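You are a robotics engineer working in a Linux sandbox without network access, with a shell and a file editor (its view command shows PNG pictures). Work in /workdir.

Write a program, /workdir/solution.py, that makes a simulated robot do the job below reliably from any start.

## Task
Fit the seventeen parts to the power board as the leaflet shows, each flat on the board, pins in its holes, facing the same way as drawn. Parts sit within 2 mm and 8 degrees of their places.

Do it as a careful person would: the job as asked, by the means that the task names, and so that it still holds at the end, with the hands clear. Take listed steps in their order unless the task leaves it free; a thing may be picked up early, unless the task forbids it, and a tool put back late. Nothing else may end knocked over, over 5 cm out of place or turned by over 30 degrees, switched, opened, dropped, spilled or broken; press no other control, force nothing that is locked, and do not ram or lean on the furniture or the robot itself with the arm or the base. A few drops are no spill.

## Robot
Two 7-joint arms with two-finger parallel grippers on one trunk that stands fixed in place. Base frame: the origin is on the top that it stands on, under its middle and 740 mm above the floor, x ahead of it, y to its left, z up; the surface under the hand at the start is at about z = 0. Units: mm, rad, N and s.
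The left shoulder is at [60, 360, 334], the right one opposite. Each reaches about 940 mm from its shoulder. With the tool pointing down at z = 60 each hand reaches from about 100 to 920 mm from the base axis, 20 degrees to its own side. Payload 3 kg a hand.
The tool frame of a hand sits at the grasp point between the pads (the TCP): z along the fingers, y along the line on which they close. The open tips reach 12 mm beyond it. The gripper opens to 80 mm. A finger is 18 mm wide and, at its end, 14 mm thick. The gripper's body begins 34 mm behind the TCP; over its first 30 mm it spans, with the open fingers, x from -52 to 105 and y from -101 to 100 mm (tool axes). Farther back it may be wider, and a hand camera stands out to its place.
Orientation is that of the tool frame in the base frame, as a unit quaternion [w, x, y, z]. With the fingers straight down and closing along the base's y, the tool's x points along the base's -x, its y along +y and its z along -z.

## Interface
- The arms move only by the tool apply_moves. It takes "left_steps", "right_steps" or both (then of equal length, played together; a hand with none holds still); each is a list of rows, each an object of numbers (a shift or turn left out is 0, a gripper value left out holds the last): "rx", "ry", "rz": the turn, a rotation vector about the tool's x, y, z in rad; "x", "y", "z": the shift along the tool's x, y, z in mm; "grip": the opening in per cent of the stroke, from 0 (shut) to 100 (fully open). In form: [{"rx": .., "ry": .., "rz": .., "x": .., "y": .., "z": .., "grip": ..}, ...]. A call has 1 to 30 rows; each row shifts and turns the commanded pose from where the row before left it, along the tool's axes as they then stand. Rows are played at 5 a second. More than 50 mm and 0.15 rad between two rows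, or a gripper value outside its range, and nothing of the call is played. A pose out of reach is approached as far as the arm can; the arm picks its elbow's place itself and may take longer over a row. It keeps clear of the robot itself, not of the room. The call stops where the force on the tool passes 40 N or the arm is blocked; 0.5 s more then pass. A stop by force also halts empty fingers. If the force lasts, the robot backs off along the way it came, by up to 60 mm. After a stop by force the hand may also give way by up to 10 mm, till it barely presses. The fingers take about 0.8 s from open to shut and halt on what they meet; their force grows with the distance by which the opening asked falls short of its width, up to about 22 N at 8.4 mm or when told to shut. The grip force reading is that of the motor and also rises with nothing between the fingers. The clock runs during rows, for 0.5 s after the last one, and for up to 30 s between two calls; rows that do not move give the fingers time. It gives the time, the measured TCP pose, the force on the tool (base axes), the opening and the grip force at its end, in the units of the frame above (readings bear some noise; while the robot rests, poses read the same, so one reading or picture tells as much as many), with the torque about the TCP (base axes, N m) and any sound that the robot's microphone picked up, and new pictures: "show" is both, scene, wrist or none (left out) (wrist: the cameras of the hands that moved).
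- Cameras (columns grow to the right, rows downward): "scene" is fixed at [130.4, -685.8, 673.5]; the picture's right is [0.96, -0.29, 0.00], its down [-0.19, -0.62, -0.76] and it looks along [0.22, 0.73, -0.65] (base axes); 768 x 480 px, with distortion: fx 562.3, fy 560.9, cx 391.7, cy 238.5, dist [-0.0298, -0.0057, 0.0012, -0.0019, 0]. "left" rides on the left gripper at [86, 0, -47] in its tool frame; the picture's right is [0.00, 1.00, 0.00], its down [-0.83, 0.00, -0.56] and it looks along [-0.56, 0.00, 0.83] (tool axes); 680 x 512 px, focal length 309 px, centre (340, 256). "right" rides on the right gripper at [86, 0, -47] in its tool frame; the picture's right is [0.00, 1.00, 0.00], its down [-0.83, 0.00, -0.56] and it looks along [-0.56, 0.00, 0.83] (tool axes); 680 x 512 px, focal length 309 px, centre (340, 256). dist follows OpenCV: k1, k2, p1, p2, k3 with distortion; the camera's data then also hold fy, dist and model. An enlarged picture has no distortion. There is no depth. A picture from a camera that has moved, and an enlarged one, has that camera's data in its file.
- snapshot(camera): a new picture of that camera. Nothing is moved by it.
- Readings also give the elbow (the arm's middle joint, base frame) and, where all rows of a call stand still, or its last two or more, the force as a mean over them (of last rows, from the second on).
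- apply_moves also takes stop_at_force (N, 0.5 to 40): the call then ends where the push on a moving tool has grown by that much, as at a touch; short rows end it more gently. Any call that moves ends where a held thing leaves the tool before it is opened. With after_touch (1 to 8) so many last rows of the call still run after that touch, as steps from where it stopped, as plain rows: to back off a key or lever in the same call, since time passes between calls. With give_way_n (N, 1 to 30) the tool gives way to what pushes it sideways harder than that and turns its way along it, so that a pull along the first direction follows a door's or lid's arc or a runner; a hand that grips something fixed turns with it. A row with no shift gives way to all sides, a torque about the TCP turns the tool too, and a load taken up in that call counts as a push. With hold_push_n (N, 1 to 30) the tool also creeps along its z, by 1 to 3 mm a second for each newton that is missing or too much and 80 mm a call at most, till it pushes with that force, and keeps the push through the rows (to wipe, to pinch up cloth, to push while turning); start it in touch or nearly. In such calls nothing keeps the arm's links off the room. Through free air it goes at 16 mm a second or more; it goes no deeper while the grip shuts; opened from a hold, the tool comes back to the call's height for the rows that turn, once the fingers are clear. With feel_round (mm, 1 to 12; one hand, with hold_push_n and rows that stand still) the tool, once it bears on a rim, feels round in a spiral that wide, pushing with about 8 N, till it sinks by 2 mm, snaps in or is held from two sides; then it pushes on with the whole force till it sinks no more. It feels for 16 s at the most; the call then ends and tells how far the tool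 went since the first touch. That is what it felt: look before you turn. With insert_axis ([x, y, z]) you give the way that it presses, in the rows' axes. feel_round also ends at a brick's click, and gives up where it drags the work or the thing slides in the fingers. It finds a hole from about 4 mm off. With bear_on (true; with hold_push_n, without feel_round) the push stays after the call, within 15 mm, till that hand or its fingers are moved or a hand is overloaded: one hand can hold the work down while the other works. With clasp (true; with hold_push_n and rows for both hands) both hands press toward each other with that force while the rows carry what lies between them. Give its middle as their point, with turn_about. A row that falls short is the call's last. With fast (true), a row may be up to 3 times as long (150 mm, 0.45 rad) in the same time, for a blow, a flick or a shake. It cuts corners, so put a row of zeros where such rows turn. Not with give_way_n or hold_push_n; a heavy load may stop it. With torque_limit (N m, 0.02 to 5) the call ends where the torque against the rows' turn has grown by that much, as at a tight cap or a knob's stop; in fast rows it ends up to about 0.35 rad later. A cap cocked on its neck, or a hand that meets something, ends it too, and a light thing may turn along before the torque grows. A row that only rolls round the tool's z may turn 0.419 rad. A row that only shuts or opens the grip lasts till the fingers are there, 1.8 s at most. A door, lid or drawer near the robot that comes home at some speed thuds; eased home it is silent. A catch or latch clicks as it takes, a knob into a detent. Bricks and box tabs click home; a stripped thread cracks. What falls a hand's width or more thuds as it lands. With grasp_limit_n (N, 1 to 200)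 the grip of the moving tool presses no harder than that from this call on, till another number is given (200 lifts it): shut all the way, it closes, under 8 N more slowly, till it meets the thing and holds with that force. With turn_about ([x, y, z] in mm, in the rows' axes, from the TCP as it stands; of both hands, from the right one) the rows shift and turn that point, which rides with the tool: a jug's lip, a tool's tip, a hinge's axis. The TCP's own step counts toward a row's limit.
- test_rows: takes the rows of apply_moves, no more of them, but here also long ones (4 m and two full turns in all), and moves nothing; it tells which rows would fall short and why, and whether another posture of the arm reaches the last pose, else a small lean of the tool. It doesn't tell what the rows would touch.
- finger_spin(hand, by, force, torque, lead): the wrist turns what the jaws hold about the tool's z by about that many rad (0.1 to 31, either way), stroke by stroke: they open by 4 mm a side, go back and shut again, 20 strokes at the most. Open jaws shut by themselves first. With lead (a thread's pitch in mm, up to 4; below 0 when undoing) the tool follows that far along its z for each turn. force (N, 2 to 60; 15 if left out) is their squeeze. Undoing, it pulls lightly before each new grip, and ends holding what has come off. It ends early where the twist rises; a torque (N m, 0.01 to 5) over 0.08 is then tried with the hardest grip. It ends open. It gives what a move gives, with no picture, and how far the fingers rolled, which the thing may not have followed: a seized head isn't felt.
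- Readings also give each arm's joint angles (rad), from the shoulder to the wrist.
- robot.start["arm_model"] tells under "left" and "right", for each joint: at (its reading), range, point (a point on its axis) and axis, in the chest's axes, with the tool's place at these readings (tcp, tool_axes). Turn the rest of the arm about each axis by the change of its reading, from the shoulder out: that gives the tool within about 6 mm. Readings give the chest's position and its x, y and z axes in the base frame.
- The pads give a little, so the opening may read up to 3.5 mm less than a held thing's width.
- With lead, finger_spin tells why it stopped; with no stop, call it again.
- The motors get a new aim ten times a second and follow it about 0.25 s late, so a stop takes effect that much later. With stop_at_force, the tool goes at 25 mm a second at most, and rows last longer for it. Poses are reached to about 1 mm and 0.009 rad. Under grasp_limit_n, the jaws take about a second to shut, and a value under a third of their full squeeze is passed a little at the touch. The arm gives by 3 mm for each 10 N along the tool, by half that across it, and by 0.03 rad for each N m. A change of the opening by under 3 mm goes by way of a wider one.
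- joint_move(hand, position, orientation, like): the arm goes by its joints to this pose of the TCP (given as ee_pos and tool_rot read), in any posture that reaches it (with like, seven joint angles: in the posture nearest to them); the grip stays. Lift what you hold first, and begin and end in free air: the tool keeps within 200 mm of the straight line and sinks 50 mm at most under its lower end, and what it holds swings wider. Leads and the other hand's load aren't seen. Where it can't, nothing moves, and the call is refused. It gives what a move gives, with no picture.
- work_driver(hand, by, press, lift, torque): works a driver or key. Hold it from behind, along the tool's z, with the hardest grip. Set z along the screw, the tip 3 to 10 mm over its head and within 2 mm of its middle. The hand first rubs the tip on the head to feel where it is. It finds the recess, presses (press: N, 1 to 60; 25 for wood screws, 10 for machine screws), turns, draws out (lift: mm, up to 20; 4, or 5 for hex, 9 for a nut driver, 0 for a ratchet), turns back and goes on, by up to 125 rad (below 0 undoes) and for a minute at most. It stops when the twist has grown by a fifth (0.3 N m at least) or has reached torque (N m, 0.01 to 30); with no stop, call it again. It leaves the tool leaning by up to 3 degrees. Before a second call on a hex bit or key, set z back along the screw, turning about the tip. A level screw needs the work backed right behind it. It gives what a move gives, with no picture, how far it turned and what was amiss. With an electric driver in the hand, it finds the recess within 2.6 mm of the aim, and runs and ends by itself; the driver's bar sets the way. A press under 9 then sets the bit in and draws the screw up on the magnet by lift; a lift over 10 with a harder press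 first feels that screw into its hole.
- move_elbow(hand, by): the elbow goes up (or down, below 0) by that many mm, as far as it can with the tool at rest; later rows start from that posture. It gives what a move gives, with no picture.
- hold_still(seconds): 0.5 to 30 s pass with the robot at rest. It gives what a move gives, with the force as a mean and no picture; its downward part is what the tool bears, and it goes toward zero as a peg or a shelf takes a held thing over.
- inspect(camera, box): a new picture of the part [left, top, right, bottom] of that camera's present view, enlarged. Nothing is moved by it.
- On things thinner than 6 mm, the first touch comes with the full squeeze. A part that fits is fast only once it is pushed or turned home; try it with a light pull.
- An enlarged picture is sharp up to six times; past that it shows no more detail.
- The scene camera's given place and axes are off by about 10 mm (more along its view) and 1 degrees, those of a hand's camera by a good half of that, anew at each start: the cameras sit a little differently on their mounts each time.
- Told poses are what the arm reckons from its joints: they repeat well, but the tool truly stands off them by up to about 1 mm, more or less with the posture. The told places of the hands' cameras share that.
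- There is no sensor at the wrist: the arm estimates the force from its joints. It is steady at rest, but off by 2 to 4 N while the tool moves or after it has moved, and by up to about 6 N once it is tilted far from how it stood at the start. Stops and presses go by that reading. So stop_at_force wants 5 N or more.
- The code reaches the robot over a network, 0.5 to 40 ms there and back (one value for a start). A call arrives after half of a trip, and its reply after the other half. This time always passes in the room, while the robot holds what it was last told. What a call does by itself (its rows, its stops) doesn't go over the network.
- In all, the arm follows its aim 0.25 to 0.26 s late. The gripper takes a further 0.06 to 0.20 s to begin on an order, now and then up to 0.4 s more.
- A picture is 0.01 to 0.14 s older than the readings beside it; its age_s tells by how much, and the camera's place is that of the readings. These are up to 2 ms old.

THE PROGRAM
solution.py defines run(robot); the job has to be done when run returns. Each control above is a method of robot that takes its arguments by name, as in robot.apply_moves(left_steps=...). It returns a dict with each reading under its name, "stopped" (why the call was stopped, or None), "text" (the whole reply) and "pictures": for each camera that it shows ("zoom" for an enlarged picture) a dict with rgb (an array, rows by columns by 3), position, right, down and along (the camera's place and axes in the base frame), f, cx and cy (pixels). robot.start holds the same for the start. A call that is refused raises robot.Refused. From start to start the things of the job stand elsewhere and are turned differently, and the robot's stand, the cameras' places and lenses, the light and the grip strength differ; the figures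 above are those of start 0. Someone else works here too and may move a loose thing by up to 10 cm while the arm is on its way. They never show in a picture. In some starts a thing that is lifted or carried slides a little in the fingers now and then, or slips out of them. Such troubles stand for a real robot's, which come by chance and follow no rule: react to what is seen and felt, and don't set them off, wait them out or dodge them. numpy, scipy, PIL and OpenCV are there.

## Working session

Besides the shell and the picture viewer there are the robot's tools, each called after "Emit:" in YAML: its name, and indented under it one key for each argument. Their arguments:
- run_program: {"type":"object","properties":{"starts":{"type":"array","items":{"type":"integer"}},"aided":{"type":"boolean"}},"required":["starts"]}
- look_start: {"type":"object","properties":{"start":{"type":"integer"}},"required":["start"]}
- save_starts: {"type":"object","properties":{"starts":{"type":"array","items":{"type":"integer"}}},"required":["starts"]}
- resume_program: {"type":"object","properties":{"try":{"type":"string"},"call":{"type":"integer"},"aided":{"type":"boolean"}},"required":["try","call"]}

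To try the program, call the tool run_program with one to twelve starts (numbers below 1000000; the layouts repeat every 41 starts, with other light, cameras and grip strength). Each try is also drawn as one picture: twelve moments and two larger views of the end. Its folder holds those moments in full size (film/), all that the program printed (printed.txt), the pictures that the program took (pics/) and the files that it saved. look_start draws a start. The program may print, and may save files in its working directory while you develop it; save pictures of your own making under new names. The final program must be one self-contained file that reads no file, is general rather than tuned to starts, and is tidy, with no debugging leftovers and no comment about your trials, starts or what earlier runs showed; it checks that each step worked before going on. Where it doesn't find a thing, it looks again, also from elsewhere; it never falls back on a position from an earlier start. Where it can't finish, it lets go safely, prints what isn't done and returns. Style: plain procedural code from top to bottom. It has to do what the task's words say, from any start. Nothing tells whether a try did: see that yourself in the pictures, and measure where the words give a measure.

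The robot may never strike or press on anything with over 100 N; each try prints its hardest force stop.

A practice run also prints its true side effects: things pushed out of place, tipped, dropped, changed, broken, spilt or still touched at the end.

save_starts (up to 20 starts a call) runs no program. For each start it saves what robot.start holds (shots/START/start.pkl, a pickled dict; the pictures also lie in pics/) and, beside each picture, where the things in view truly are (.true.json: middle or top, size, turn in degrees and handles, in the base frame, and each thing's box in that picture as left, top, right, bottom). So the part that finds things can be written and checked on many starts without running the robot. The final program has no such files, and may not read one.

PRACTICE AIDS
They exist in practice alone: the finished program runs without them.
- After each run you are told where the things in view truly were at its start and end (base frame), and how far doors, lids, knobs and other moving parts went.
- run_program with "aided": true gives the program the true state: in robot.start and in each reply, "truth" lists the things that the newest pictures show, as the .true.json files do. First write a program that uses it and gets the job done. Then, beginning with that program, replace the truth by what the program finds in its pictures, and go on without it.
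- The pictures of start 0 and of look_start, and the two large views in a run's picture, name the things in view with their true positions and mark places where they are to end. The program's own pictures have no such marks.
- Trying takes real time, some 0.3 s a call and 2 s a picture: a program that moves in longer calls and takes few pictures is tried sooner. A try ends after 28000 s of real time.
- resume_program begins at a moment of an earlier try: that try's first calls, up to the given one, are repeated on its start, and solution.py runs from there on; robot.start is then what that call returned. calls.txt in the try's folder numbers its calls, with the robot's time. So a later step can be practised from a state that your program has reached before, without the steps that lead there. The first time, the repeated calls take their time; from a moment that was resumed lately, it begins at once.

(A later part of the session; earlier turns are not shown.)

View /tmp/a.png

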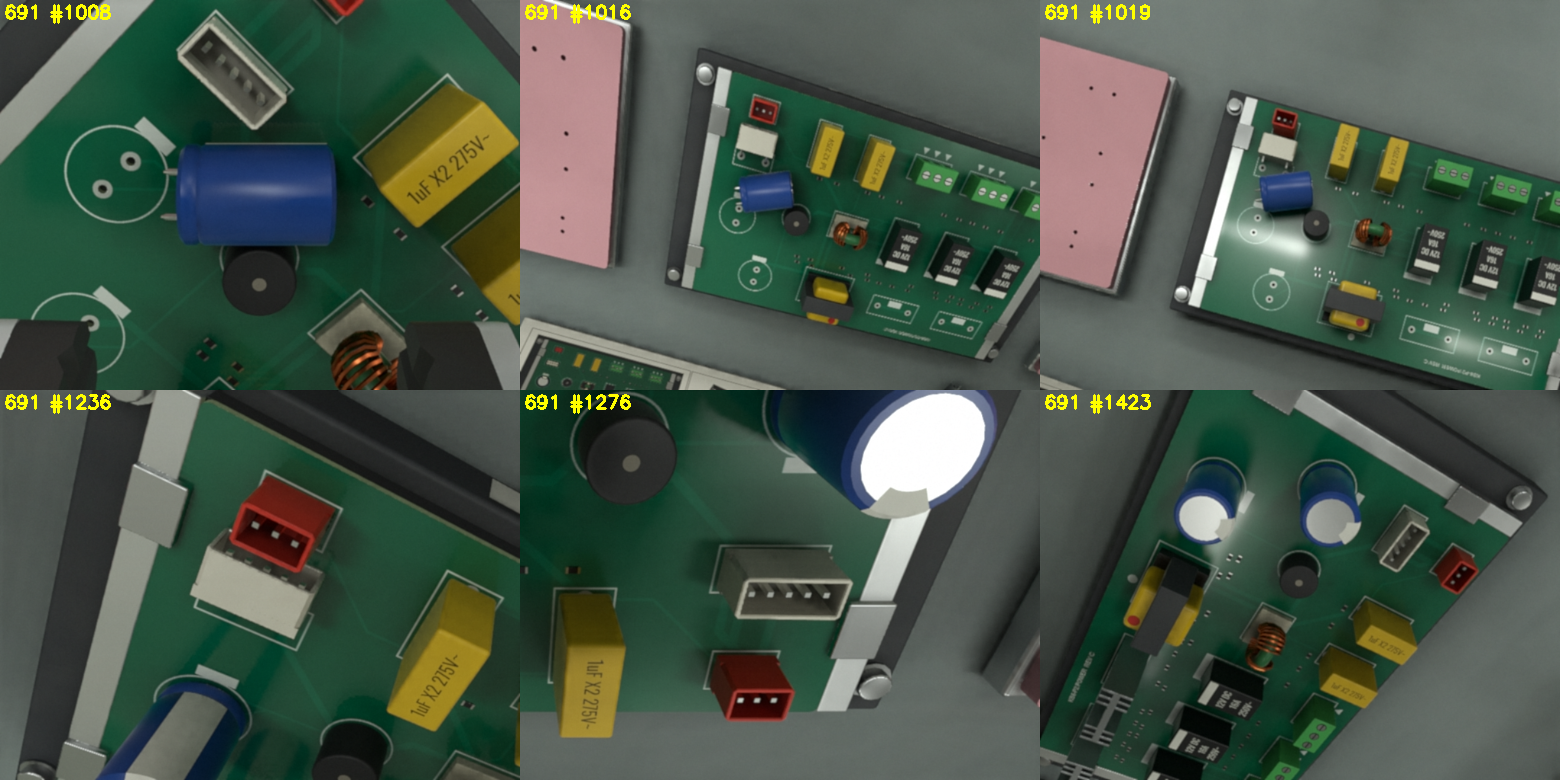

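View /tmp/b.png

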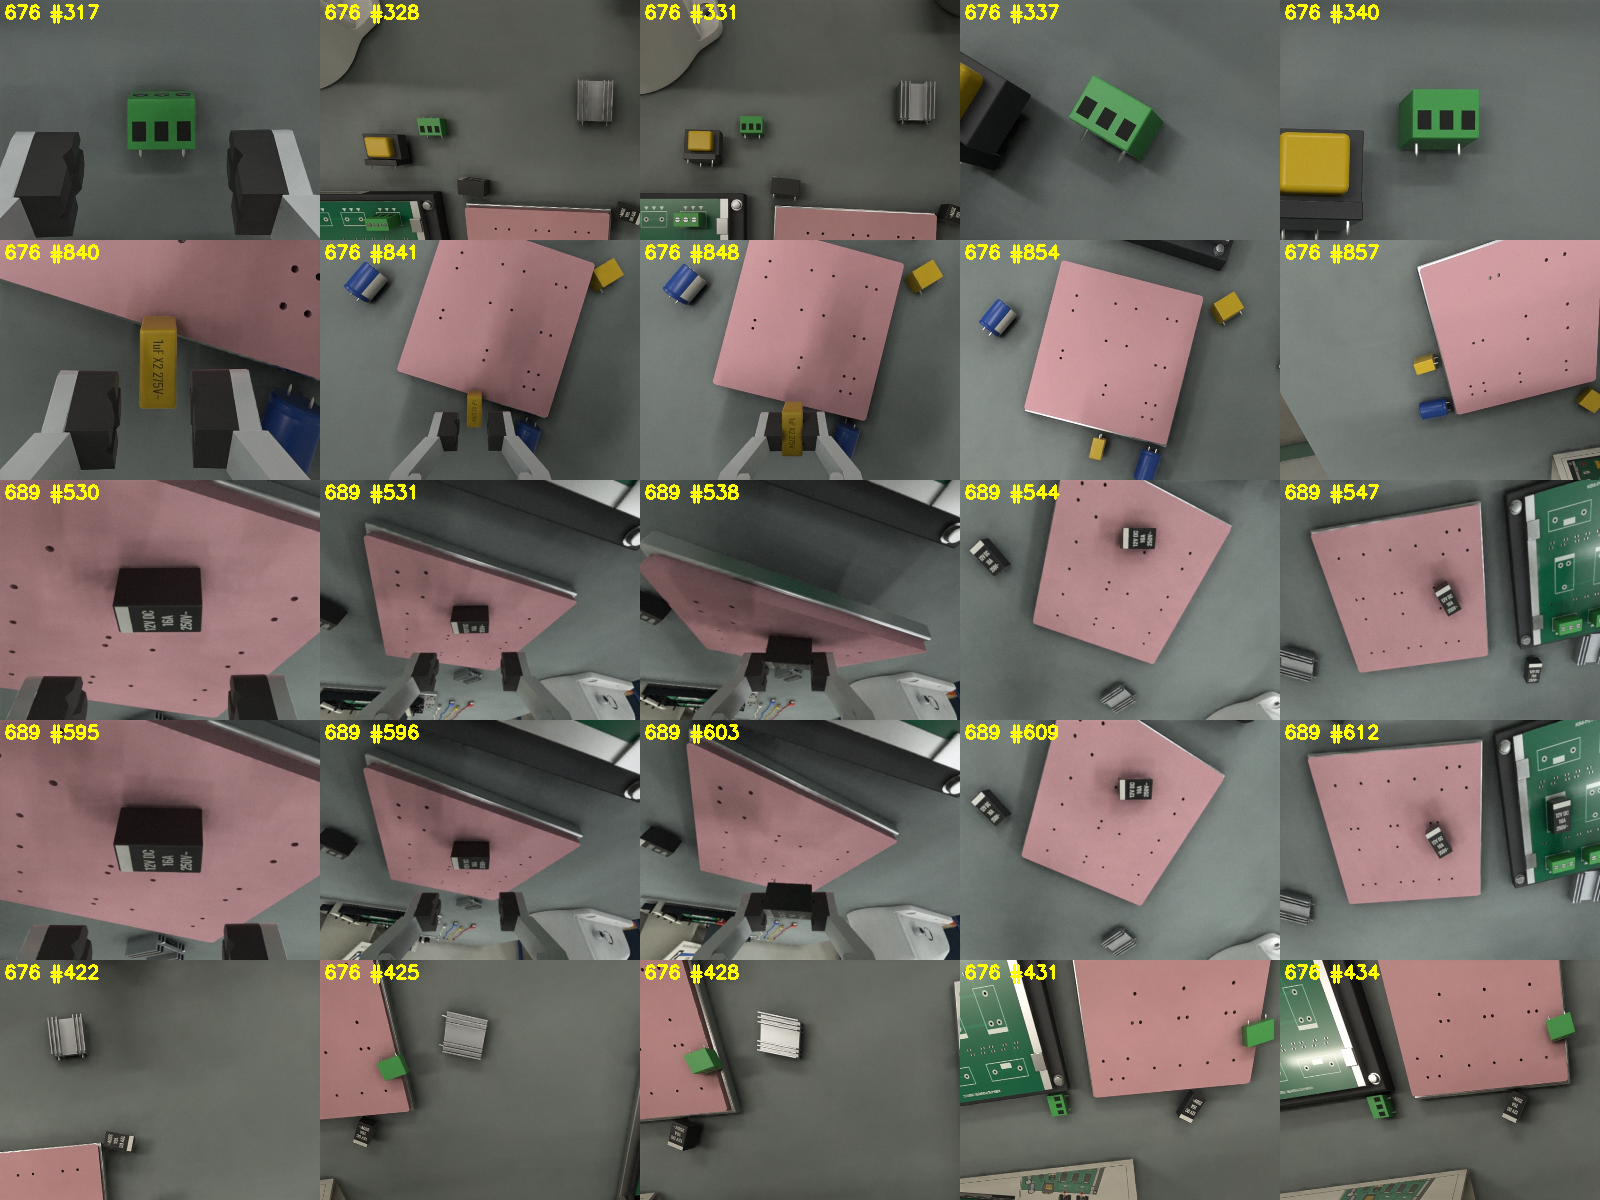

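```bash
cd /workdir && md5sum solution.py runs/047_start*/solution.py | cut -d' ' -f1 | uniq -c && python3 -c "import ast;ast.parse(open('solution.py').read());print('parses')" && grep -nE "\bopen\(|imwrite|imread|pickle|truth" solution.py
```

```text
     11 9e21369db48c1c64ae0b8fef53646de4
parses
```

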